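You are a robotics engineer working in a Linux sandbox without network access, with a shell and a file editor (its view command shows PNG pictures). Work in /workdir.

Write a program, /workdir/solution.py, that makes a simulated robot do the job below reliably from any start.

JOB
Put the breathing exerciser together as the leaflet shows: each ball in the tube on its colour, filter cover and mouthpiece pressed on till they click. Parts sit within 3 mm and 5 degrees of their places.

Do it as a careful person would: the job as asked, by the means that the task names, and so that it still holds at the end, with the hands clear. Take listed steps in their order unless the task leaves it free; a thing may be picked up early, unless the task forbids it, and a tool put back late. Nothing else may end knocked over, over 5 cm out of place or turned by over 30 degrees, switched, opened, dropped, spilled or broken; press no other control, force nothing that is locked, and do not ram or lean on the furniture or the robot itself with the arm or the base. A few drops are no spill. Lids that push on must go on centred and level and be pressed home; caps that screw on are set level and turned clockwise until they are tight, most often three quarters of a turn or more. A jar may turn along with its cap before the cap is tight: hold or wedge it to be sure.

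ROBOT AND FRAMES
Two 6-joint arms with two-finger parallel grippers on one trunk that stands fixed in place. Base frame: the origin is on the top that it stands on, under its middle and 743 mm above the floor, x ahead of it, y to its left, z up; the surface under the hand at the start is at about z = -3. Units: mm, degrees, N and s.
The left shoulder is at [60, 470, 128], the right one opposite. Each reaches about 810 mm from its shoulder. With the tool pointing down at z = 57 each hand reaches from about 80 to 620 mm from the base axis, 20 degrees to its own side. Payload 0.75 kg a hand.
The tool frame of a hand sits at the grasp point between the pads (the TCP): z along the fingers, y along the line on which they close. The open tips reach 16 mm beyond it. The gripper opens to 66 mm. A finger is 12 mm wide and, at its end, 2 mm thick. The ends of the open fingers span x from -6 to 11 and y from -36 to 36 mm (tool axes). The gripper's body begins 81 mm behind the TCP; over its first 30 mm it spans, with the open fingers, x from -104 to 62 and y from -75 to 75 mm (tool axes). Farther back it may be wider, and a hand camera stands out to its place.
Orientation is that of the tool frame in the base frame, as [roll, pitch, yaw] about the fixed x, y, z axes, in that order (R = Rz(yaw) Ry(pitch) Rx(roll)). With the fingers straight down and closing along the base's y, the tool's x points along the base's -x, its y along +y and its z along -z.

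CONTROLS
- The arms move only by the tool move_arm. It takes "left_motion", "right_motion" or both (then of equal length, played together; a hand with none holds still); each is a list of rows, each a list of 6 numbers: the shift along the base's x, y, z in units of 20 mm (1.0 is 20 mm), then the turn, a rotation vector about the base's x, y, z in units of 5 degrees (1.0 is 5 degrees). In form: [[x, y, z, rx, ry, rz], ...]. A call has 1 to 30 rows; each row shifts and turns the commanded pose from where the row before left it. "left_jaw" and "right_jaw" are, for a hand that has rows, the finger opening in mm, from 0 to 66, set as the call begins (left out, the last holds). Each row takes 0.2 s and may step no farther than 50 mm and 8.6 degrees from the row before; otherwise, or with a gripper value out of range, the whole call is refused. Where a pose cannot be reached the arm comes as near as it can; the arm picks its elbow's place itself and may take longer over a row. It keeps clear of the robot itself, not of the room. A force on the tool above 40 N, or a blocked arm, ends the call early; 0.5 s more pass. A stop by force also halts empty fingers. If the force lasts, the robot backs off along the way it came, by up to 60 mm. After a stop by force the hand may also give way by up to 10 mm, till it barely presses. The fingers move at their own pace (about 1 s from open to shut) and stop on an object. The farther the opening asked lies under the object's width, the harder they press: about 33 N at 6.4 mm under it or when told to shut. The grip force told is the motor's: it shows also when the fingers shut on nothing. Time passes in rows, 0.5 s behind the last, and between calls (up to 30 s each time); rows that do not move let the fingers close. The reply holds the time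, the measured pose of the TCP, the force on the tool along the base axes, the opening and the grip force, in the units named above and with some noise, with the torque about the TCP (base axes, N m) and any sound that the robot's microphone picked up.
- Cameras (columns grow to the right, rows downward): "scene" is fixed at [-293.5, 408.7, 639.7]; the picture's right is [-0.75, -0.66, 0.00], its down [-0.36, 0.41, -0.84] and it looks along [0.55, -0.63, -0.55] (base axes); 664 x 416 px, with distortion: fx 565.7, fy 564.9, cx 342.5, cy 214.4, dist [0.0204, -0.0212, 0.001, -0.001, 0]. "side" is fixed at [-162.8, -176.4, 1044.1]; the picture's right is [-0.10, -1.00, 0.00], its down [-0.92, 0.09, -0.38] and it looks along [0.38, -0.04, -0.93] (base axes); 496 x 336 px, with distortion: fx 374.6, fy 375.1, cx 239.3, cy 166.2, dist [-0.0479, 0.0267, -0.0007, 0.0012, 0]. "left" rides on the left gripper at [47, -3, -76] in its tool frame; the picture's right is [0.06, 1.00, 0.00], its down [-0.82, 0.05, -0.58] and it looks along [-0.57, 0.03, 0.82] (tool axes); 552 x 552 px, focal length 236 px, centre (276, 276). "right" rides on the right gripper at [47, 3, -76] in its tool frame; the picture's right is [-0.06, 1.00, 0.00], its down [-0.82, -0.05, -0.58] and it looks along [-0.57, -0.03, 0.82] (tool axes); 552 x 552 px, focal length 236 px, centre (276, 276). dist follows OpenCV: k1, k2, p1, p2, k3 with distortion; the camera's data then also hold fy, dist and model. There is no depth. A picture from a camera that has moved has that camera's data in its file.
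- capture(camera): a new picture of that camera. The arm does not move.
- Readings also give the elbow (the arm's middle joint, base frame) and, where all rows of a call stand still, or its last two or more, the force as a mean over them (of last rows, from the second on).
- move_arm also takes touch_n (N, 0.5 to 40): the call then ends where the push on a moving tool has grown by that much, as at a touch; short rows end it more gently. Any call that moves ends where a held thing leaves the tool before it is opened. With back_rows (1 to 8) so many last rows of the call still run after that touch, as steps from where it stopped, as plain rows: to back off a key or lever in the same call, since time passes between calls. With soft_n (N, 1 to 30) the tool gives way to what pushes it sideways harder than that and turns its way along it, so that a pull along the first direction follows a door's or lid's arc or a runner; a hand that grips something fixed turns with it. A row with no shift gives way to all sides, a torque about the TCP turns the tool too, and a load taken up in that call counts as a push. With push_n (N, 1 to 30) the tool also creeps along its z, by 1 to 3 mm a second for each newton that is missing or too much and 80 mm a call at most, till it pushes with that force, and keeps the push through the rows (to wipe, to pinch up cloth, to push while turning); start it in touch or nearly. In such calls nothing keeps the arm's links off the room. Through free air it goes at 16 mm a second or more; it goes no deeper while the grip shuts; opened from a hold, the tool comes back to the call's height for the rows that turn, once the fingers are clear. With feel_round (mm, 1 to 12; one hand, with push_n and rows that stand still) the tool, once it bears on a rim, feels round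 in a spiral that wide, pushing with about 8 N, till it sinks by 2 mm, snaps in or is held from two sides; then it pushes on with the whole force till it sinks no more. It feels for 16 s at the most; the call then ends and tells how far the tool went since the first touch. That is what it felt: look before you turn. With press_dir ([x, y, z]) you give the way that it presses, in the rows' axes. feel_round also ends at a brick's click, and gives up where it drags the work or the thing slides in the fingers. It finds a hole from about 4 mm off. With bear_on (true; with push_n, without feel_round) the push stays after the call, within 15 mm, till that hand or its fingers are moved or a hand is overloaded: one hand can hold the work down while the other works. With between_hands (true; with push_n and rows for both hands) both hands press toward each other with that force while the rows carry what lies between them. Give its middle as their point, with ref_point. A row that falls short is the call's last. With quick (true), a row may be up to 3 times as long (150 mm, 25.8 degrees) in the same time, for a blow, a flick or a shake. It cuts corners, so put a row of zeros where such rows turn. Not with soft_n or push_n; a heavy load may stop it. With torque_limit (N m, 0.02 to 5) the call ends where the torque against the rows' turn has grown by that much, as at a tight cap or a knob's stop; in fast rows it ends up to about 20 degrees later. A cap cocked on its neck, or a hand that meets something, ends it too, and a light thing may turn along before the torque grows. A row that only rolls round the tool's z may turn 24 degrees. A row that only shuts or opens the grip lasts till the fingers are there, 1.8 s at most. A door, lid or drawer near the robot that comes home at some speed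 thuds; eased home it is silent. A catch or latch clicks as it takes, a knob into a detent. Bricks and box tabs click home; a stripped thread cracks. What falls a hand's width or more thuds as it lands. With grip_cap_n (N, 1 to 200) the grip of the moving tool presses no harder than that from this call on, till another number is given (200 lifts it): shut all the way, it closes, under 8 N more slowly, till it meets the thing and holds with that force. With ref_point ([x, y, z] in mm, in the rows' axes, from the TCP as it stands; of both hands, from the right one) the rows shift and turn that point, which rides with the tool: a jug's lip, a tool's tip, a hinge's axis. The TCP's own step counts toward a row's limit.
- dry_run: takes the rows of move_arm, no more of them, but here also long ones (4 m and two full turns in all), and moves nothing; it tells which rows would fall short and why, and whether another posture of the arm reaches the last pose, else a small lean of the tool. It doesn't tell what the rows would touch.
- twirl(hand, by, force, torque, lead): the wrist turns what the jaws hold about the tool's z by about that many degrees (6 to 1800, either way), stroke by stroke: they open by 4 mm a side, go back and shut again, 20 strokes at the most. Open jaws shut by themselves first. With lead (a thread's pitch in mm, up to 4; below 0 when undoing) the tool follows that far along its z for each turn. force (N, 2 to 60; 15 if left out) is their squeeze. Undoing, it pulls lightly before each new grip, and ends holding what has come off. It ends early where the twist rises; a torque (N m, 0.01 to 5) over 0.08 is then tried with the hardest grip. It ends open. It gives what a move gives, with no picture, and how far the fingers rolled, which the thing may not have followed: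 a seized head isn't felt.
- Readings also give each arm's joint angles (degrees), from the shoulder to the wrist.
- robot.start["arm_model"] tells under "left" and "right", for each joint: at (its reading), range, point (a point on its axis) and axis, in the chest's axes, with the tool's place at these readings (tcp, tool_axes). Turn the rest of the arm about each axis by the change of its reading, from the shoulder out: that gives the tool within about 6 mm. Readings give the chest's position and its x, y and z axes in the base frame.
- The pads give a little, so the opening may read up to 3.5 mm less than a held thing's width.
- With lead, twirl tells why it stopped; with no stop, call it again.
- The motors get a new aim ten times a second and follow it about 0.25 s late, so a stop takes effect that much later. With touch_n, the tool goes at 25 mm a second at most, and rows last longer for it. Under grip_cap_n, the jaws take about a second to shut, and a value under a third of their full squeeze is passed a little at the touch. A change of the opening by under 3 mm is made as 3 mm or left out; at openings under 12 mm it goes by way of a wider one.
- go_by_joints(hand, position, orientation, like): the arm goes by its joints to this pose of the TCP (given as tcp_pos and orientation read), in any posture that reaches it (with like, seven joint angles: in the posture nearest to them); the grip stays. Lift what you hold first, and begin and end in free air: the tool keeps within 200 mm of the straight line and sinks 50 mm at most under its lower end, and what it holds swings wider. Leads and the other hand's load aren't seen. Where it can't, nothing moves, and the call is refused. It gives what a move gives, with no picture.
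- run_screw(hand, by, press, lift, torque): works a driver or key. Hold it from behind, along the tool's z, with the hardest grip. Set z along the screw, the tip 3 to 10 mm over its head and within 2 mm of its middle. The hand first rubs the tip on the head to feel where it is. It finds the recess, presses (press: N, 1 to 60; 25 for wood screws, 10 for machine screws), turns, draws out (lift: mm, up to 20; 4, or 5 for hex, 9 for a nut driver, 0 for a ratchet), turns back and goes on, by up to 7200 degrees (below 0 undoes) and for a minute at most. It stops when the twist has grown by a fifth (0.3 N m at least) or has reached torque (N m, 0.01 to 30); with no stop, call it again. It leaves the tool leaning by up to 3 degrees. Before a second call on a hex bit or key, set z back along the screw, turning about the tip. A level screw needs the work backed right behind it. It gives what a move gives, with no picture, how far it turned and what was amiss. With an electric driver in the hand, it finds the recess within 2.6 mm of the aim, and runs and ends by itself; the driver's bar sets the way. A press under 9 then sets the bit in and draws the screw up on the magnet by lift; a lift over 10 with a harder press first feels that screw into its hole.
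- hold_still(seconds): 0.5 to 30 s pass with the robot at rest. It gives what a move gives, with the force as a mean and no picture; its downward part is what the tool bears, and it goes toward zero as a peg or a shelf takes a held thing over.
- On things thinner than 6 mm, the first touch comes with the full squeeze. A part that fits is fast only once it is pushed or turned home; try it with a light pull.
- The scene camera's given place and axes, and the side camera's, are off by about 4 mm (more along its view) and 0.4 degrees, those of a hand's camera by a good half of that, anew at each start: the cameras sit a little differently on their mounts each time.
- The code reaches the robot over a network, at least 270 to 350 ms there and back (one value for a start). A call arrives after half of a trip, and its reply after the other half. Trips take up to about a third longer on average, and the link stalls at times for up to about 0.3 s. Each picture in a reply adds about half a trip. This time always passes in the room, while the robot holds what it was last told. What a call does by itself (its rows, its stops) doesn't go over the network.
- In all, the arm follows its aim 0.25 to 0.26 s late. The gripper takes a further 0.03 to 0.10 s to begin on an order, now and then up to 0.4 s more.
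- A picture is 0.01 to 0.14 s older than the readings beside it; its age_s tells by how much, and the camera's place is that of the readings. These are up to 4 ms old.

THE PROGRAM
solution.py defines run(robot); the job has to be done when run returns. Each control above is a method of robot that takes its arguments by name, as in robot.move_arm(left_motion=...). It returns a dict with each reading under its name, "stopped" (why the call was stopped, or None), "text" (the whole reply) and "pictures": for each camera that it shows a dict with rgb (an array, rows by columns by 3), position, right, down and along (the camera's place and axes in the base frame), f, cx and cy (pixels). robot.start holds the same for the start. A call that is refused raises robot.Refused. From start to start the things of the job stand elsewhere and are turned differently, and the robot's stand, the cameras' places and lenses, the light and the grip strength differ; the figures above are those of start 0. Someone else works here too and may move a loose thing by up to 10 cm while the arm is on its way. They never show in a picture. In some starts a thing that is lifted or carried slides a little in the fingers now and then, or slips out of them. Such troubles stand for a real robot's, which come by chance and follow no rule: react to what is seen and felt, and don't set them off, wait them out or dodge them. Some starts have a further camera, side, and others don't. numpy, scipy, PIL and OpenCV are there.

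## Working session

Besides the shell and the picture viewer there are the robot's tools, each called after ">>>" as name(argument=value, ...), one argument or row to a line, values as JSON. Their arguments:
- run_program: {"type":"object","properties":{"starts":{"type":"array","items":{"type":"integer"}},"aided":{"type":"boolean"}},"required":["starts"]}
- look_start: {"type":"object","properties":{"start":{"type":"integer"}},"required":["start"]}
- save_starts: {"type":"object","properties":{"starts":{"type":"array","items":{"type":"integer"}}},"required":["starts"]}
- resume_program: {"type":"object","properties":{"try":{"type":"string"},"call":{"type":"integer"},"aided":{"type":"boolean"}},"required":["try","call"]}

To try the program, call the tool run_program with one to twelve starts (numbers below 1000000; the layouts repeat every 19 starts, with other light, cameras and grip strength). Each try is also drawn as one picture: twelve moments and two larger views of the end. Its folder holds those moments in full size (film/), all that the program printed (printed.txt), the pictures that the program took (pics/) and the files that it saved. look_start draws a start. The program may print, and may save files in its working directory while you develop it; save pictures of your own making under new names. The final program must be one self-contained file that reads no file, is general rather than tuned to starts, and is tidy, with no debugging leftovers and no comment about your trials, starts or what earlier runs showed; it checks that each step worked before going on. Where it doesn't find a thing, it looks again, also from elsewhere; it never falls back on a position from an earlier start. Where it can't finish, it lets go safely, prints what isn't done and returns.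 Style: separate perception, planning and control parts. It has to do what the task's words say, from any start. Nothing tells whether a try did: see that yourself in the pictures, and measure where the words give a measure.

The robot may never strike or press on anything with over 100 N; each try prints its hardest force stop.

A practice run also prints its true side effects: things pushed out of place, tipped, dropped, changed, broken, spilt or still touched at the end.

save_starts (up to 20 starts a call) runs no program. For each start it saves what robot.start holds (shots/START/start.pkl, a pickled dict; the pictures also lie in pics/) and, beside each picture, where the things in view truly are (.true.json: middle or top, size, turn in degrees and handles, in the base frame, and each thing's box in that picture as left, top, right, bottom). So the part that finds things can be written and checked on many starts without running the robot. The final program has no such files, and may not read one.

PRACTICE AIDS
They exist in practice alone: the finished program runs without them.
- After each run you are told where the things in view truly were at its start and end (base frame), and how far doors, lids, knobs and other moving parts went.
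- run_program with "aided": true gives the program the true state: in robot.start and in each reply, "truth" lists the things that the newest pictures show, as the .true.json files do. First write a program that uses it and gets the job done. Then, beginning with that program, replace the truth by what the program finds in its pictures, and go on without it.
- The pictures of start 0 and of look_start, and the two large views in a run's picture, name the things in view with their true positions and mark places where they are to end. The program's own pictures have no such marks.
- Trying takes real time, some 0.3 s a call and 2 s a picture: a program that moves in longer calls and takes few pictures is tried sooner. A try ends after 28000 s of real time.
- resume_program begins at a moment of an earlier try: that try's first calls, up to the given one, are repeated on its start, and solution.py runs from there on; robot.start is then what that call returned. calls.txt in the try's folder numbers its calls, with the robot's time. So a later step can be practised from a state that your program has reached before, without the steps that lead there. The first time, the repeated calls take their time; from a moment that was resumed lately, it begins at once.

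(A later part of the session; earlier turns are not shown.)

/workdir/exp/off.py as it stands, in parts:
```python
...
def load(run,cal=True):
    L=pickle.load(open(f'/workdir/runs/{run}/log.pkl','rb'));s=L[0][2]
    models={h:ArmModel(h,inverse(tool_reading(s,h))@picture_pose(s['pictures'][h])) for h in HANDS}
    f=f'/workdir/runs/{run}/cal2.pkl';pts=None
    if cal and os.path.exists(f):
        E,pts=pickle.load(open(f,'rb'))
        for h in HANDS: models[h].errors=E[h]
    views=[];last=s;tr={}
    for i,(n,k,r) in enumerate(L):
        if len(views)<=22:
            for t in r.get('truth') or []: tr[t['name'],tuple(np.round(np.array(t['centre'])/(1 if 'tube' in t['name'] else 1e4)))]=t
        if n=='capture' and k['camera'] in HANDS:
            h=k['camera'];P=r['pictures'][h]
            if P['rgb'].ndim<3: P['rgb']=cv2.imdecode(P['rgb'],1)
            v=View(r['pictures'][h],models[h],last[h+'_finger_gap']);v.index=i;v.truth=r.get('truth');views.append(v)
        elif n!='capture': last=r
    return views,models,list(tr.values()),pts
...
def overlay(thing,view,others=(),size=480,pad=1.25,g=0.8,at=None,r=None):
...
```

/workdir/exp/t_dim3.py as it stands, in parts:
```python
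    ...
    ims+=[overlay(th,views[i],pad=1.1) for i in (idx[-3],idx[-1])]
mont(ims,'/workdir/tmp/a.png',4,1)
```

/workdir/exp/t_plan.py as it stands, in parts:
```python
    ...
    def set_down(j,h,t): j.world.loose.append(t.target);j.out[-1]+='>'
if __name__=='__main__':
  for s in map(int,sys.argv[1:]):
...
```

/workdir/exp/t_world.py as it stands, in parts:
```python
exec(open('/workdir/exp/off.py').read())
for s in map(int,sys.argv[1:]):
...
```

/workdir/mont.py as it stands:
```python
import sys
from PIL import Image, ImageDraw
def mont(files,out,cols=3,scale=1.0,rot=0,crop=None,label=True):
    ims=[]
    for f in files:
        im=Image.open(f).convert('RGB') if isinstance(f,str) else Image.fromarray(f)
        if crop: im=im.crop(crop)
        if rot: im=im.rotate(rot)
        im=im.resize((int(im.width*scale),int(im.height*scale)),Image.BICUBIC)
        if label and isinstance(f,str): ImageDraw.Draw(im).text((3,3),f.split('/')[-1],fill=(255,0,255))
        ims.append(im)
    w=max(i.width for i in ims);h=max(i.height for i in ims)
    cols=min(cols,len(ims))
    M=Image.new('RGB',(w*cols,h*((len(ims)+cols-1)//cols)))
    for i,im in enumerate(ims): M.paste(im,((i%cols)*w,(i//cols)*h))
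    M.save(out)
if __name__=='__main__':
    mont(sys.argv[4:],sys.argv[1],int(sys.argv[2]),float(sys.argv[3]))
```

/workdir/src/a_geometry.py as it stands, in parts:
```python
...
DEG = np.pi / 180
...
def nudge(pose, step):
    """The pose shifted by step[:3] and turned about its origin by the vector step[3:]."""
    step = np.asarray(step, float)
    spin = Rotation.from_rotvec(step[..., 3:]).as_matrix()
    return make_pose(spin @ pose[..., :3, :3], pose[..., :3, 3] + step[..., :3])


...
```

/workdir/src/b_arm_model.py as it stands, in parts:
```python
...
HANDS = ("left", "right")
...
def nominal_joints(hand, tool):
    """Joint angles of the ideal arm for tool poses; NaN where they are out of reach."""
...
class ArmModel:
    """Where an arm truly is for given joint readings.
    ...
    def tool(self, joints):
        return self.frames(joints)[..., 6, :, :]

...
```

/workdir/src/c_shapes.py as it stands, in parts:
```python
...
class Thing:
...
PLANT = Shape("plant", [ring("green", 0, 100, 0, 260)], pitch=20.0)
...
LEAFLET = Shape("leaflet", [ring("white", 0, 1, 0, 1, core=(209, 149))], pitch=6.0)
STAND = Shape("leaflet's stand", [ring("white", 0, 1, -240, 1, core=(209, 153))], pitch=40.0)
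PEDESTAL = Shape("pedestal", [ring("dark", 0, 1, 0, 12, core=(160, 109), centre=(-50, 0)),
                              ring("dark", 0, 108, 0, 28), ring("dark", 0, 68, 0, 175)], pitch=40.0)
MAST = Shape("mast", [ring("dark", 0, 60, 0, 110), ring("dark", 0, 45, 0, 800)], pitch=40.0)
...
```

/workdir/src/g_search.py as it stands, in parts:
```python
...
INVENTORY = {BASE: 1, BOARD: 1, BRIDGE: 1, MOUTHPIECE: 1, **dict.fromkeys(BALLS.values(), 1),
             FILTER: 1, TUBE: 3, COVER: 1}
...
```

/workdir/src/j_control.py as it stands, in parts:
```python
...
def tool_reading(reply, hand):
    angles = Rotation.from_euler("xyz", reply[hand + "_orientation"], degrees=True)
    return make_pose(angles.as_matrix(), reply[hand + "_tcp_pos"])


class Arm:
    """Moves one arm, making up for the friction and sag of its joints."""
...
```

>>> run_program(
  starts=[1,4],
  aided=true,
)

```text
start 1: the program ran to its end; ended at 227 s after 134 calls; force stops 0; side effects: breath tube0 is still touched; picture: runs/008_start1/film.png
truly, at the start (base frame, mm): exerciser base middle [254.0, -63.0, 11.0], turned -19.0 degrees; clear tube middle [254.0, 370.0, 48.0], turned -140.0 degrees; red ball middle [232.0, 156.0, 8.0], turned -46.0 degrees; clear tube middle [306.0, 283.0, 48.0], turned -60.0 degrees; yellow ball middle [372.0, 71.0, 8.0], turned 158.0 degrees; clear tube middle [230.0, 262.0, 48.0], turned 172.0 degrees; green ball middle [410.0, 14.0, 8.0], turned 54.0 degrees; top bridge middle [466.0, -92.0, 9.0], turned -145.0 degrees; filter middle [390.0, -223.0, 10.0], turned 136.0 degrees; filter cover middle [256.0, -257.0, 20.0], turned 135.0 degrees; mouthpiece middle [317.0, -362.0, 11.0], turned 61.0 degrees; drying board middle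 [471.0, 295.0, 9.0], turned -93.0 degrees; exerciser leaflet middle [657.0, 36.0, 130.0], turned -93.0 degrees
truly, at the end (base frame, mm): exerciser base middle [254.0, -63.0, 11.0], turned -19.0 degrees; clear tube middle [226.0, -45.0, 86.0], turned -129.0 degrees; red ball middle [232.0, 156.0, 8.0], turned -46.0 degrees; clear tube middle [271.0, -61.0, 60.0], turned -75.0 degrees; yellow ball middle [372.0, 71.0, 8.0], turned 158.0 degrees; clear tube middle [185.0, -32.0, 60.0], turned 111.0 degrees; green ball middle [410.0, 14.0, 8.0], turned 54.0 degrees; top bridge middle [466.0, -92.0, 9.0], turned -145.0 degrees; filter middle [390.0, -223.0, 10.0], turned 136.0 degrees; filter cover middle [256.0, -257.0, 20.0], turned 135.0 degrees; mouthpiece middle [317.0, -362.0, 11.0], turned 61.0 degrees; exerciser leaflet middle [657.0, 36.0, 130.0], turned -93.0 degrees; drying board middle [471.0, 295.0, 9.0], turned -93.0 degrees
tube on red short 2.453611003527058
tube on green short 1.7591587090197223
setback the base isn't where it was

start 4: the program ran to its end; ended at 215 s after 125 calls; force stops 0; side effects: breath tube1 is still touched; picture: runs/008_start4/film.png
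truly, at the start (base frame, mm): exerciser base middle [385.0, -65.0, 11.0], turned -96.0 degrees; clear tube middle [274.0, 14.0, 48.0], turned 1.0 degrees; red ball middle [531.0, 5.0, 8.0], turned 149.0 degrees; clear tube middle [502.0, -73.0, 48.0], turned -23.0 degrees; yellow ball middle [370.0, 179.0, 8.0], turned 155.0 degrees; clear tube middle [371.0, 93.0, 48.0], turned -68.0 degrees; green ball middle [636.0, 152.0, 8.0], turned 46.0 degrees; top bridge middle [522.0, -450.0, 9.0], turned 58.0 degrees; filter middle [460.0, -144.0, 10.0], turned -123.0 degrees; filter cover middle [331.0, -275.0, 20.0], turned -90.0 degrees; mouthpiece middle [222.0, -145.0, 11.0], turned -169.0 degrees; drying board middle [491.0, 176.0, 9.0], turned -95.0 degrees; exerciser leaflet middle [667.0, -90.0, 130.0], turned -95.0 degrees
truly, at the end (base frame, mm): exerciser base middle [385.0, -65.0, 11.0], turned -96.0 degrees; clear tube middle [391.0, -80.0, 60.0], turned -12.0 degrees; red ball middle [531.0, 5.0, 8.0], turned 149.0 degrees; clear tube middle [398.0, -36.0, 103.0], turned 18.0 degrees; yellow ball middle [370.0, 179.0, 8.0], turned 155.0 degrees; clear tube middle [400.0, 8.0, 60.0], turned -69.0 degrees; green ball middle [636.0, 152.0, 8.0], turned 46.0 degrees; top bridge middle [522.0, -450.0, 9.0], turned 58.0 degrees; filter middle [460.0, -144.0, 10.0], turned -123.0 degrees; filter cover middle [331.0, -275.0, 20.0], turned -90.0 degrees; mouthpiece middle [222.0, -145.0, 11.0], turned -169.0 degrees; drying board middle [491.0, 176.0, 9.0], turned -95.0 degrees; exerciser leaflet middle [667.0, -90.0, 130.0], turned -95.0 degrees
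tube on green short 1.5866005216380898
tube on red short 1.9533220341314603
setback the base isn't where it was
```

```bash
cd /workdir; cat runs/008_start1/dev.txt; grep -v sink runs/008_start4/dev.txt | tail -32
cat > exp/v.py <<'E'
# show fits: v.py run call_indices...
exec(open('/workdir/exp/off.py').read())
SHAPES={x.name:x for x in [*INVENTORY,MAST,PEDESTAL,STAND,PLANT,LEAFLET]}
if __name__=='__main__':
  ims=[]
  for arg in sys.argv[1:]:
    if '_' in arg: views,models,tr,notes=load(arg);V={v.index:v for v in views};continue
    i=int(arg.rstrip('fz'))
    if not arg.endswith('z'): ims.append(cv2.resize(V[i].rgb,(480,480)))
    if not arg.endswith('f'):
      for n in notes:
        if i in n['views']: ims.append(overlay(Thing(SHAPES[n['shape']],n['p1']),V[i],[Thing(SHAPES[a],b) for a,b in n['others']]))
    cv2.putText(ims[-1],arg,(5,20),0,.7,(255,0,255),2)
  mont(ims,'/workdir/tmp/a.png',4,0.85)
E
```

```text
[ 46    89]   fit filter  [653.8 721.4  10.2] d [-9.2  4.4 -1.8] [-0.1  0.  -0.2] 0.36
[ 46    89]   fit filter  [668.9 724.8   8. ] d [ 5.9  7.8 -3.8] [ 0.   0.1 -3.2] 0.43
[ 46    89] refresh 2.1s base[250.6 -61.2  13.2]t0 drying board[460.3 298.2  11.3]t0 bridge[461.5 -86.6  10.5]t0 mouthpiece[ 317.5 -357.8   13.6]t94 red ball[225.4 155.9   9.8]t0 yellow ball[365.8  74.   10. ]t0 green ball[405.   17.3  10.8]t0 filter[ 388.7 -218.    11.7]t0 tube[244.4 368.6  49.8]t0 tube[221.  261.6  49.9]t0 tube[296.9 283.3  49.8]t0 filter cover[ 255.  -253.4   21.7]t0
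[ 46    89] PICK tube left cost 0.3 [221.  261.6  49.9] -> [181.7 -30.7  60.4] tilt 10 10 held [18.5  0.  91.7]
[ 47   119]   travel left [213.6 264.1 152.5] err [-0.6 -0.5 -2.4  0.3  0.1  0. ] 0.0s
[ 48   120]   gap 43 42.8 0.1
[ 49   120]   fit tube  [222.1 260.6  49. ] d [ 1.  -1.  -0.9] [ 0.1 -0.2  1.9] 0.84
[ 51   122]   fit tube  [222.  260.6  49. ] d [-0.  -0.1 -0. ] [ 0.  -0.1 -1.8] 0.79
[ 55   127]   home_in 4 [ 0.4  0.5 -0.5  0.1  0.2  0.1]
[ 56   129]   gap 19 26.6 27.7
[ 58   130]   fit tube held [221.5 259.3  77.2] d [ 1.6 -0.6  1.5] [-0.7 -0.4  0. ] 0.85
[ 59   134]   travel left [181.8 -31.6 138.4] err [-1.2  0.5 -9.5  1.   0.3  0.3] 0.0s
[ 60   134]   fit tube held [180.4 -29.1  87.4] d [0.3 0.3 0.2] [ 0.2 -0.3  0.1] 0.80
[ 60   134]   fit base  [250.5 -62.7  12.5] d [-0.  -1.5 -0.7] [-0.4 -0.3  0.1] 0.66
[ 62   136]   fit tube held [181.1 -33.2  86.2] d [-0.   0.1  0.1] [0. 0. 0.] 0.80
[ 78   153]   home_in 16 [ 0.8  2.4  0.9  0.5 -0.2  0. ]
[ 79   154]     sink/press 3.0 [183.2 -31.8  24.2] F [ 0.6 -2.7  2.4] gap 26.6
[ 80   155]     sink/press 3.0 [181.9 -32.8  22.4] F [-0.1 -0.8  1.7] gap 26.6
[ 81   156]     sink/press 3.0 [182.1 -32.6  18.7] F [ 0.4 -1.9  1.4] gap 26.6
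[ 82   157]     sink/press 3.0 [182.1 -33.   15.8] F [ 0.2 -0.8  2.5] gap 26.6
[ 83   158]     sink/press 2.3 [182.1 -32.9  12.4] F [-0.7 -1.1  2. ] gap 26.6
[ 84   159]     sink/press 1.5 [181.8 -33.2  11.5] F [ 0.4 -1.2  4. ] gap 26.6
[ 85   160]     sink/press 1.5 [181.8 -33.7  11.5] F [-1.3 -0.7  4.3] gap 26.6
[ 87   162]   gap 43 43.6 0.0
[ 89   165] PICK tube left cost 0.5 [296.9 283.3  49.8] -> [267.2 -59.1  59.5] tilt 10 11 held [18.5  0.  91.7]
[ 90   171]   travel left [290.8 289.6 152.4] err [ 0.   0.5  6.7 -1.  -1.   0.1] 0.0s
[ 91   172]   gap 43 43.6 0.0
[ 92   172]   fit tube  [297.5 283.   49.1] d [ 0.6 -0.4 -0.7] [0.  0.  3.1] 0.85
[ 94   174]   fit tube  [298.  282.8  48.8] d [ 0.5 -0.1 -0.3] [-0.   0.1 -1.5] 0.81
[ 97   178]   home_in 3 [-0.3 -0.2  1.4 -0.2  0.1  0. ]
[ 98   180]   gap 19 26.3 27.6
[100   182]   fit tube held [298.6 282.4  77.8] d [ 0.6 -0.3 -1.3] [ 0.  -0.2  0.1] 0.84
[101   186]   travel left [267.7 -60.3 140.3] err [-1.   0.3 -8.7  1.  -0.2  0.6] 0.0s
[102   186]   fit tube held [266.1 -57.5  87.4] d [-0.1  0.5  0.3] [ 0.2 -0.1 -0. ] 0.87
[102   186]   fit base  [249.8 -61.5  12.7] d [-0.7  1.2  0.2] [ 0.2 -0.1 -0. ] 0.78
[104   187]   fit tube held [266.3 -58.7  84.5] d [-0.   0.1  0.1] [-0.   0.  -0.1] 0.85
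[108   192]   home_in 4 [-0.   0.6  0.2  0.3  0.1 -0.1]
[109   193]     sink/press 3.0 [266.4 -58.   23.2] F [  3.7 -12.6   2.2] gap 26.3
[110   194]     sink/press 3.0 [266.7 -58.4  19.4] F [  4.6 -11.1  -0.3] gap 26.3
[111   195]     sink/press 3.0 [266.4 -58.6  14.5] F [  3.  -10.    1.1] gap 26.3
[112   196]     sink/press 3.0 [266.5 -58.7  11.5] F [  3.4 -10.1   4.9] gap 26.3
[113   197]     sink/press 2.1 [266.9 -59.6  11.5] F [ 1.9 -0.6  4.6] gap 26.3
[114   198]     sink/press 1.5 [266.8 -59.7  11.5] F [ 2.6 -5.7  7.4] gap 26.3
[115   199]     sink/press 1.5 [267.5 -61.2  11.5] F [ 1.2 -5.7  9. ] gap 26.3
[116   200]     sink/press 1.5 [267.7 -61.5  11.5] F [ 2.  -4.7 11.4] gap 26.3
[118   202]   gap 43 43.2 0.1
[120   205] PICK tube left cost 0.6 [244.4 368.6  49.8] -> [223.5 -44.5  59.5] tilt 10 10 held [18.5  0.  91.7]
[121   210]   travel left [237.3 372.3 152.4] err [ 0.5  0.8  9.3 -0.9 -1.6 -0.4] 0.0s
[122   211]   gap 43 43.2 0.1
[123   211]   fit tube  [245.2 368.5  49.2] d [ 0.8 -0.1 -0.6] [-0.  -0.1  8.6] 0.84
[125   213]   fit tube  [245.4 368.2  49. ] d [ 0.3 -0.3 -0.2] [-0.  -0.  -1.3] 0.80
[129   218]   home_in 4 [-0.  -0.1 -0.3  0.   0.1 -0.2]
[130   220]   gap 19 26.6 27.9
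[132   222]   fit tube held [246.1 367.8  78.3] d [ 1.  -0.6  0.4] [-0.4 -0.3 -0. ] 0.89
[133   227]   travel left [224.5 -44.8 143.6] err [ -1.8   0.1 -13.2   0.9  -0.7   0.4] 0.1s
[134   227]   fit tube held [221.9 -43.7  87.6] d [-0.1  0.4  0.2] [ 0.3  0.  -0. ] 0.74
[134   227] SETBACK the base isn't where it was
[134   227] END cpu 33.119832401
[ 60   131]   fit base  [390.5 -64.7  12.2] d [ 0.2 -0.3 -0.8] [ 0.1  0.1 -0. ] 0.87
[ 62   133]   fit tube held [396.2 -80.2  92.8] d [ 0.1  0.1 -0.1] [-0.1  0.1  0. ] 0.94
[ 66   138]   home_in 4 [-0.1  0.4 -0.7 -0.2  0.1 -0.2]
[ 75   148]   gap 43 42.6 0.1
[ 78   157]   travel right [ 260. -470.  300.] err [-2.6  1.   7.5 -0.  -1.4  0. ] 0.0s
[ 78   157] PICK tube left cost 0.5 [375.8  92.2  50.2] -> [405.9   9.   59.4] tilt 11 10 held [18.5  0.  91.7]
[ 79   160]   travel left [370.   99.3 152.7] err [ 0.7  2.4 -8.9  1.   0.9 -0. ] 0.0s
[ 80   161]   gap 43 43.0 0.1
[ 81   161]   fit tube  [376.   92.7  50.1] d [ 0.1  0.5 -0.1] [ 0.1 -0.1  4.9] 0.77
[ 83   163]   fit tube  [376.6  92.8  49.5] d [ 0.6  0.  -0.6] [0.1 0.  1.9] 0.75
[ 87   168]   home_in 4 [-0.2 -0.6 -0.5 -0.   0.   0. ]
[ 88   169]   gap 19 26.6 33.1
[ 90   171]   fit tube held [375.9  93.5  73.1] d [-0.6  0.9  1.6] [ 0.5 -0.1  0. ] 0.78
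[ 91   174]   travel left [407.8   6.6 137.3] err [ 1.1  0.8  1.5 -0.1 -0.3  0.4] 0.0s
[ 92   174]   fit tube held [407.4   9.   96.1] d [ 0.   0.1 -0.1] [0.1 0.1 0. ] 0.82
[ 92   174]   fit base  [390.4 -64.9  12.9] d [-0.1 -0.1  0.7] [-0.1  0.  -0. ] 0.78
[ 94   175]   fit tube held [405.2   8.8  85.8] d [ 0.  -0.1 -0. ] [-0. -0.  0.] 0.87
[ 99   181]   home_in 5 [ 0.1 -0.3 -0.4  0.3  0.2  0. ]
[108   190]   gap 43 43.4 0.1
[111   198]   travel left [260. 470. 300.] err [-4.  -0.4  8.4 -0.3 -1.5 -0.2] 0.0s
[111   198] PICK tube right cost 0.7 [508.1 -72.6  50.3] -> [401.3 -35.8  59.9] tilt 20 20 held [32.8 -0.  87.9]
[112   202]   travel right [492.6 -85.9 150.3] err [  0.6  -3.2 -12.2  -0.7   0.9   0.3] 0.0s
[113   202]   gap 43 42.6 0.1
[114   202]   fit tube  [507.2 -72.6  49.4] d [-0.9  0.1 -0.9] [0.2 0.2 2.5] 0.75
[116   204]   fit tube  [507.2 -72.4  49. ] d [-0.1  0.1 -0.4] [0.1 0.2 2.8] 0.84
[120   209]   home_in 4 [-1.   0.3  0.2 -0.   0.3 -0.2]
[121   210]   gap 19 26.9 27.5
[123   212]   fit tube held [507.1 -71.6  71.7] d [2.  1.1 1.3] [-0.1 -0.9 -0. ] 0.88
[124   215]   travel right [400.9 -36.8 143.4] err [ 2.2  1.3  2.3 -0.1 -0.2 -0.2] 0.0s
[125   215]   fit tube held [403.4 -34.9 103.9] d [ 0.1 -0.4  0.4] [ 0.2 -0.2 -0. ] 0.86
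[125   215] SETBACK the base isn't where it was
[125   215] END cpu 32.407888001
```

```bash
cd /workdir && python exp/v.py 008_start1 60 102 134 008_start4 125 92z
cat > exp/t_lead.py <<'E'
exec(open('/workdir/exp/off.py').read())
np.set_printoptions(precision=2,linewidth=250)
def replay(run):
    L=pickle.load(open(f'/workdir/runs/{run}/log.pkl','rb'));s=L[0][2];out=[]
    for h in HANDS:
        q=nominal_joints(h,tool_reading(s,h));C=ArmModel(h).tool(q+DEG*np.array([0,-.55,-.1,0,0,0]));t=0
        for i,(n,k,r) in enumerate(L):
            if h+'_motion' in k:
                cs=[nominal_joints(h,C)]
                for row in k[h+'_motion']: C=nudge(C,np.array(row)*Arm.ROW_UNITS);cs.append(nominal_joints(h,C))
                q2=nominal_joints(h,tool_reading(r,h));out.append((i,h,np.array(cs),q,q2,r));q=q2
    return sorted(out,key=lambda o:o[0])
if __name__=='__main__':
  for i,h,cs,q,q2,r in replay(sys.argv[1]):
    if int(sys.argv[2])<=i<=int(sys.argv[3]): print(i,h[0],len(cs)-1,'last',((cs[-1]-cs[-2])/DEG)[[0,1,2,3,4]],'moved',((q2-q)/DEG)[:5],'lead',(cs[-1]-q2)/DEG,'q',(q2/DEG).round()[[1,2,4]])
E
python exp/t_lead.py 008_start1 43 108
```

```text
43 l 9 last [ 0.37 -1.43  1.45  0.65  0.71] moved [  5.96 -22.65  22.19  10.04  12.09] lead [-0.04 -0.8   0.59  0.72 -0.53  0.1 ] q [-13. 112.  81.]
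45 l 11 last [ 2.81 -0.77 -0.47  0.01  1.23] moved [ 56.26 -15.92  -9.12   0.48  24.38] lead [-0.13 -0.44 -0.44  0.47 -0.16 -0.64] q [-29. 103. 105.]
47 l 9 last [-3.48  0.37  1.44  0.55 -2.41] moved [-60.13   6.84  24.72   9.57 -41.46] lead [-0.11  0.48  0.22  0.4  -0.38 -0.37] q [-22. 128.  63.]
48 l 1 last [0. 0. 0. 0. 0.] moved [-0.06  0.14  0.1   0.17 -0.24] lead [-0.06  0.34  0.12  0.23 -0.13 -0.3 ] q [-22. 128.  63.]
50 l 2 last [ 0.48  1.27  1.55  0.18 -3.01] moved [ 0.77  2.22  3.31  0.38 -6.01] lead [ 0.22  0.68  0.01  0.25 -0.28 -0.22] q [-19. 131.  57.]
52 l 1 last [ 0.57  2.49  2.05  0.26 -4.34] moved [ 0.38  2.39  1.9   0.35 -3.95] lead [ 0.4   0.78  0.16  0.16 -0.67 -0.03] q [-17. 133.  53.]
53 l 1 last [ 0.31  1.08  0.75  0.1  -2.02] moved [ 0.45  1.05  0.9   0.12 -2.32] lead [ 0.26  0.81  0.    0.14 -0.37 -0.02] q [-16. 134.  51.]
54 l 1 last [-0.12  0.41  0.17  0.01 -0.49] moved [ 0.19  0.4   0.1  -0.06 -0.31] lead [-0.05  0.82  0.08  0.21 -0.55 -0.49] q [-16. 134.  51.]
55 l 1 last [-0.19  0.2   0.2   0.11 -0.49] moved [ 0.01  0.37  0.13  0.   -0.4 ] lead [-0.25  0.66  0.15  0.32 -0.64 -0.66] q [-15. 134.  50.]
56 l 1 last [0. 0. 0. 0. 0.] moved [-0.16  0.05  0.31 -0.04 -0.43] lead [-0.08  0.61 -0.16  0.36 -0.21 -0.28] q [-15. 135.  50.]
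57 l 5 last [ 0.   -0.31 -0.46 -0.06  0.77] moved [ 0.07 -3.11 -3.28 -0.96  5.92] lead [-0.12 -0.27 -0.89  0.41  0.05 -0.51] q [-18. 131.  56.]
59 l 11 last [-0.66  1.55 -2.11 -0.25  0.5 ] moved [-19.46  45.94 -61.21  -7.21  14.45] lead [-0.12  0.14 -1.16  0.42  0.15 -0.12] q [28. 70. 70.]
61 l 1 last [ 0.17 -2.16  1.99 -0.06 -2.34] moved [ 0.06 -0.14  0.66 -0.31 -1.73] lead [-0.01 -1.87  0.17  0.67 -0.45 -0.28] q [27. 71. 68.]
63 l 1 last [ 0.04  0.92  0.83  0.14 -0.87] moved [ 0.02 -0.03  0.91  0.17 -1.29] lead [ 0.   -0.92  0.1   0.64 -0.03 -0.39] q [27. 72. 67.]
64 l 1 last [-0.06 -0.2   0.73  0.1  -0.44] moved [-0.01  0.    1.21  0.03 -0.72] lead [-0.05 -1.13 -0.39  0.71  0.24 -0.67] q [27. 73. 66.]
65 l 1 last [-0.09 -0.42 -0.03  0.07 -0.27] moved [ 0.01  0.01 -0.01  0.23  0.02] lead [-0.15 -1.56 -0.4   0.55 -0.06 -0.28] q [27. 73. 66.]
66 l 1 last [-0.12 -0.3   0.01 -0.27 -0.29] moved [ 0.   -0.19  0.08 -0.19 -0.21] lead [-0.27 -1.67 -0.47  0.46 -0.14 -0.18] q [27. 73. 66.]
67 l 1 last [-0.05  0.03  0.08  0.06 -0.19] moved [-0.09  0.03 -0.04  0.02  0.01] lead [-0.24 -1.68 -0.35  0.5  -0.34 -0.11] q [27. 73. 66.]
68 l 1 last [ 0.06 -0.05  0.1   0.12 -0.23] moved [-0.02 -0.3   0.09  0.03 -0.69] lead [-0.16 -1.42 -0.33  0.59  0.12 -0.1 ] q [27. 73. 66.]
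69 l 1 last [ 0.09 -0.22  0.44  0.09  0.38] moved [ 0.04 -0.01  0.14 -0.11  0.37] lead [-0.11 -1.64 -0.04  0.8   0.14 -0.56] q [27. 73. 66.]
70 l 1 last [ 0.01  0.56  0.08  0.11 -0.33] moved [-0.02 -0.11  0.39  0.31 -0.27] lead [-0.07 -0.97 -0.35  0.6   0.08 -0.37] q [27. 74. 66.]
71 l 1 last [-0.1   0.3  -0.06 -0.29 -0.11] moved [-0.01 -0.02  0.04 -0.08 -0.03] lead [-0.17 -0.65 -0.45  0.39 -0.   -0.41] q [27. 74. 66.]
72 l 1 last [ 0.    0.28 -0.09 -0.13 -0.11] moved [ 0.    0.04  0.03 -0.22 -0.45] lead [-0.17 -0.42 -0.57  0.48  0.34 -0.45] q [27. 74. 65.]
73 l 1 last [ 0.12 -0.07  0.2   0.25  0.45] moved [ 0.01 -0.05  0.09 -0.02  0.64] lead [-0.06 -0.43 -0.46  0.76  0.15 -0.59] q [27. 74. 66.]
74 l 1 last [ 0.04  0.14 -0.45  0.12 -0.56] moved [ 0.02  0.08 -0.14  0.29  0.07] lead [-0.05 -0.37 -0.76  0.59 -0.49 -0.72] q [27. 74. 66.]
75 l 1 last [-0.15  0.23 -0.33 -0.29 -0.06] moved [-0.01 -0.03 -0.13 -0.33 -0.43] lead [-0.19 -0.11 -0.96  0.63 -0.12 -0.46] q [27. 74. 65.]
76 l 1 last [0.12 0.04 0.09 0.28 0.41] moved [-0.03 -0.04  0.01 -0.02  0.01] lead [-0.04 -0.03 -0.88  0.93  0.28 -0.38] q [27. 74. 65.]
77 l 1 last [ 0.03  0.11 -0.15  0.17  0.28] moved [-0.    0.    0.    0.19 -0.01] lead [-0.01  0.08 -1.03  0.91  0.57 -0.72] q [27. 74. 65.]
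78 l 1 last [ 0.02  0.25 -0.26 -0.01  0.44] moved [ 0.03  0.29 -0.46  0.26  1.08] lead [-0.02  0.03 -0.83  0.64 -0.07 -0.67] q [27. 73. 67.]
79 l 1 last [-0.01  0.11  0.96  0.01 -0.79] moved [-0.01  0.08  0.44  0.12 -0.92] lead [-0.02  0.07 -0.32  0.52  0.06 -0.58] q [27. 74. 66.]
80 l 1 last [-0.01  0.12  0.59  0.01 -0.88] moved [-0.12  0.02  0.34 -0.07 -0.56] lead [ 0.09  0.16 -0.06  0.6  -0.26 -0.48] q [27. 74. 65.]
81 l 1 last [-0.01  0.12  0.41  0.01 -0.65] moved [ 0.02  0.23  0.33  0.01 -0.46] lead [ 0.05  0.06  0.02  0.6  -0.46 -0.49] q [27. 74. 65.]
82 l 1 last [-0.01  0.13  0.37  0.01 -0.51] moved [-0.02  0.2   0.23  0.02 -0.43] lead [ 0.06 -0.02  0.16  0.59 -0.53 -0.46] q [28. 74. 64.]
83 l 1 last [-0.01  0.14  0.29  0.01 -0.39] moved [-0.    0.02  0.64  0.02 -0.76] lead [ 0.05  0.1  -0.19  0.58 -0.16 -0.43] q [28. 75. 63.]
84 l 1 last [-0.01  0.07  0.3   0.   -0.46] moved [-0.06  0.1   0.    0.02 -0.1 ] lead [ 0.1   0.06  0.1   0.57 -0.52 -0.37] q [28. 75. 63.]
85 l 1 last [-0.01  0.07  0.18  0.   -0.25] moved [-0.01 -0.01  0.02  0.   -0.12] lead [ 0.1   0.14  0.25  0.57 -0.65 -0.37] q [28. 75. 63.]
86 l 1 last [-0.21 -0.76 -0.68  0.19  0.38] moved [ 0.06 -0.07  0.12 -0.04 -0.36] lead [-0.16 -0.55 -0.55  0.8   0.09 -0.67] q [28. 75. 63.]
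87 l 1 last [0. 0. 0. 0. 0.] moved [-0.01 -0.    0.01  0.   -0.  ] lead [-0.15 -0.55 -0.56  0.79  0.1  -0.66] q [28. 75. 63.]
88 l 8 last [ 0.   -0.25 -0.41 -0.    0.66] moved [ 0.02 -3.85 -4.57  0.03  8.73] lead [-0.16 -1.68 -0.8   0.73  0.   -0.63] q [24. 71. 72.]
90 l 11 last [ 2.22 -2.27  2.95 -0.12 -0.65] moved [ 39.64 -41.85  52.57  -2.27 -11.65] lead [-0.23 -0.39  0.    0.84 -0.32 -0.59] q [-18. 123.  60.]
91 l 1 last [0. 0. 0. 0. 0.] moved [ 0.05  0.01  0.01 -0.04 -0.02] lead [-0.28 -0.4  -0.01  0.88 -0.3  -0.76] q [-18. 123.  60.]
93 l 4 last [-0.06  0.8   0.42  0.01 -0.97] moved [-0.6   4.69  2.99  0.52 -5.8 ] lead [-0.28  0.56 -0.1   0.6  -0.35 -0.59] q [-13. 126.  54.]
95 l 1 last [ 0.21  2.36  1.7  -0.49 -4.3 ] moved [-0.01  2.36  1.49 -0.46 -3.97] lead [-0.06  0.57  0.1   0.58 -0.67 -0.31] q [-11. 128.  50.]
96 l 1 last [ 0.07  0.87  0.72 -0.07 -1.81] moved [ 0.12  0.86  0.87 -0.09 -1.95] lead [-0.11  0.58 -0.05  0.59 -0.54 -0.74] q [-10. 129.  48.]
97 l 1 last [-0.15  0.36  0.12 -0.06 -0.56] moved [ 0.03  0.33  0.14 -0.33 -0.61] lead [-0.29  0.61 -0.07  0.86 -0.48 -1.11] q [-10. 129.  48.]
98 l 1 last [0. 0. 0. 0. 0.] moved [ 0.05 -0.03  0.2  -0.04 -0.27] lead [-0.34  0.64 -0.27  0.9  -0.21 -1.18] q [-10. 129.  47.]
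99 l 5 last [ 0.01 -0.3  -0.44  0.03  0.74] moved [ 0.09 -2.72 -3.4   0.13  5.91] lead [-0.34 -0.55 -0.84  1.17 -0.04 -1.15] q [-12. 126.  53.]
101 l 12 last [-0.87  1.45 -2.16  0.08  0.71] moved [-31.98  52.79 -77.54   3.71  25.44] lead [ 0.    0.15 -1.35  0.44  0.23 -0.25] q [40. 48. 79.]
103 l 1 last [ 0.49 -2.24  2.08 -1.02 -1.58] moved [ 0.35 -0.22  1.03 -0.78 -1.23] lead [ 0.13 -1.87 -0.3   0.21 -0.11  0.23] q [40. 49. 77.]
105 l 1 last [-0.01 -0.15  1.21  0.21 -1.11] moved [ 0.1  -0.43  1.65 -0.17 -1.56] lead [ 0.02 -1.59 -0.74  0.58  0.35  0.1 ] q [40. 51. 76.]
106 l 1 last [-0.15 -0.08  0.5   0.08 -0.36] moved [ 0.02 -0.07  0.21  0.08 -0.13] lead [-0.15 -1.6  -0.45  0.59  0.12 -0.35] q [40. 51. 76.]
107 l 1 last [-0.2  -0.05  0.39  0.17 -0.32] moved [-0.08 -0.02  0.2   0.12 -0.16] lead [-0.27 -1.62 -0.26  0.63 -0.04 -0.62] q [40. 51. 76.]
108 l 1 last [-0.13 -0.05  0.32  0.06 -0.28] moved [-0.08  0.11  0.07 -0.    0.02] lead [-0.31 -1.78 -0.01  0.69 -0.34 -0.81] q [40. 51. 76.]
```

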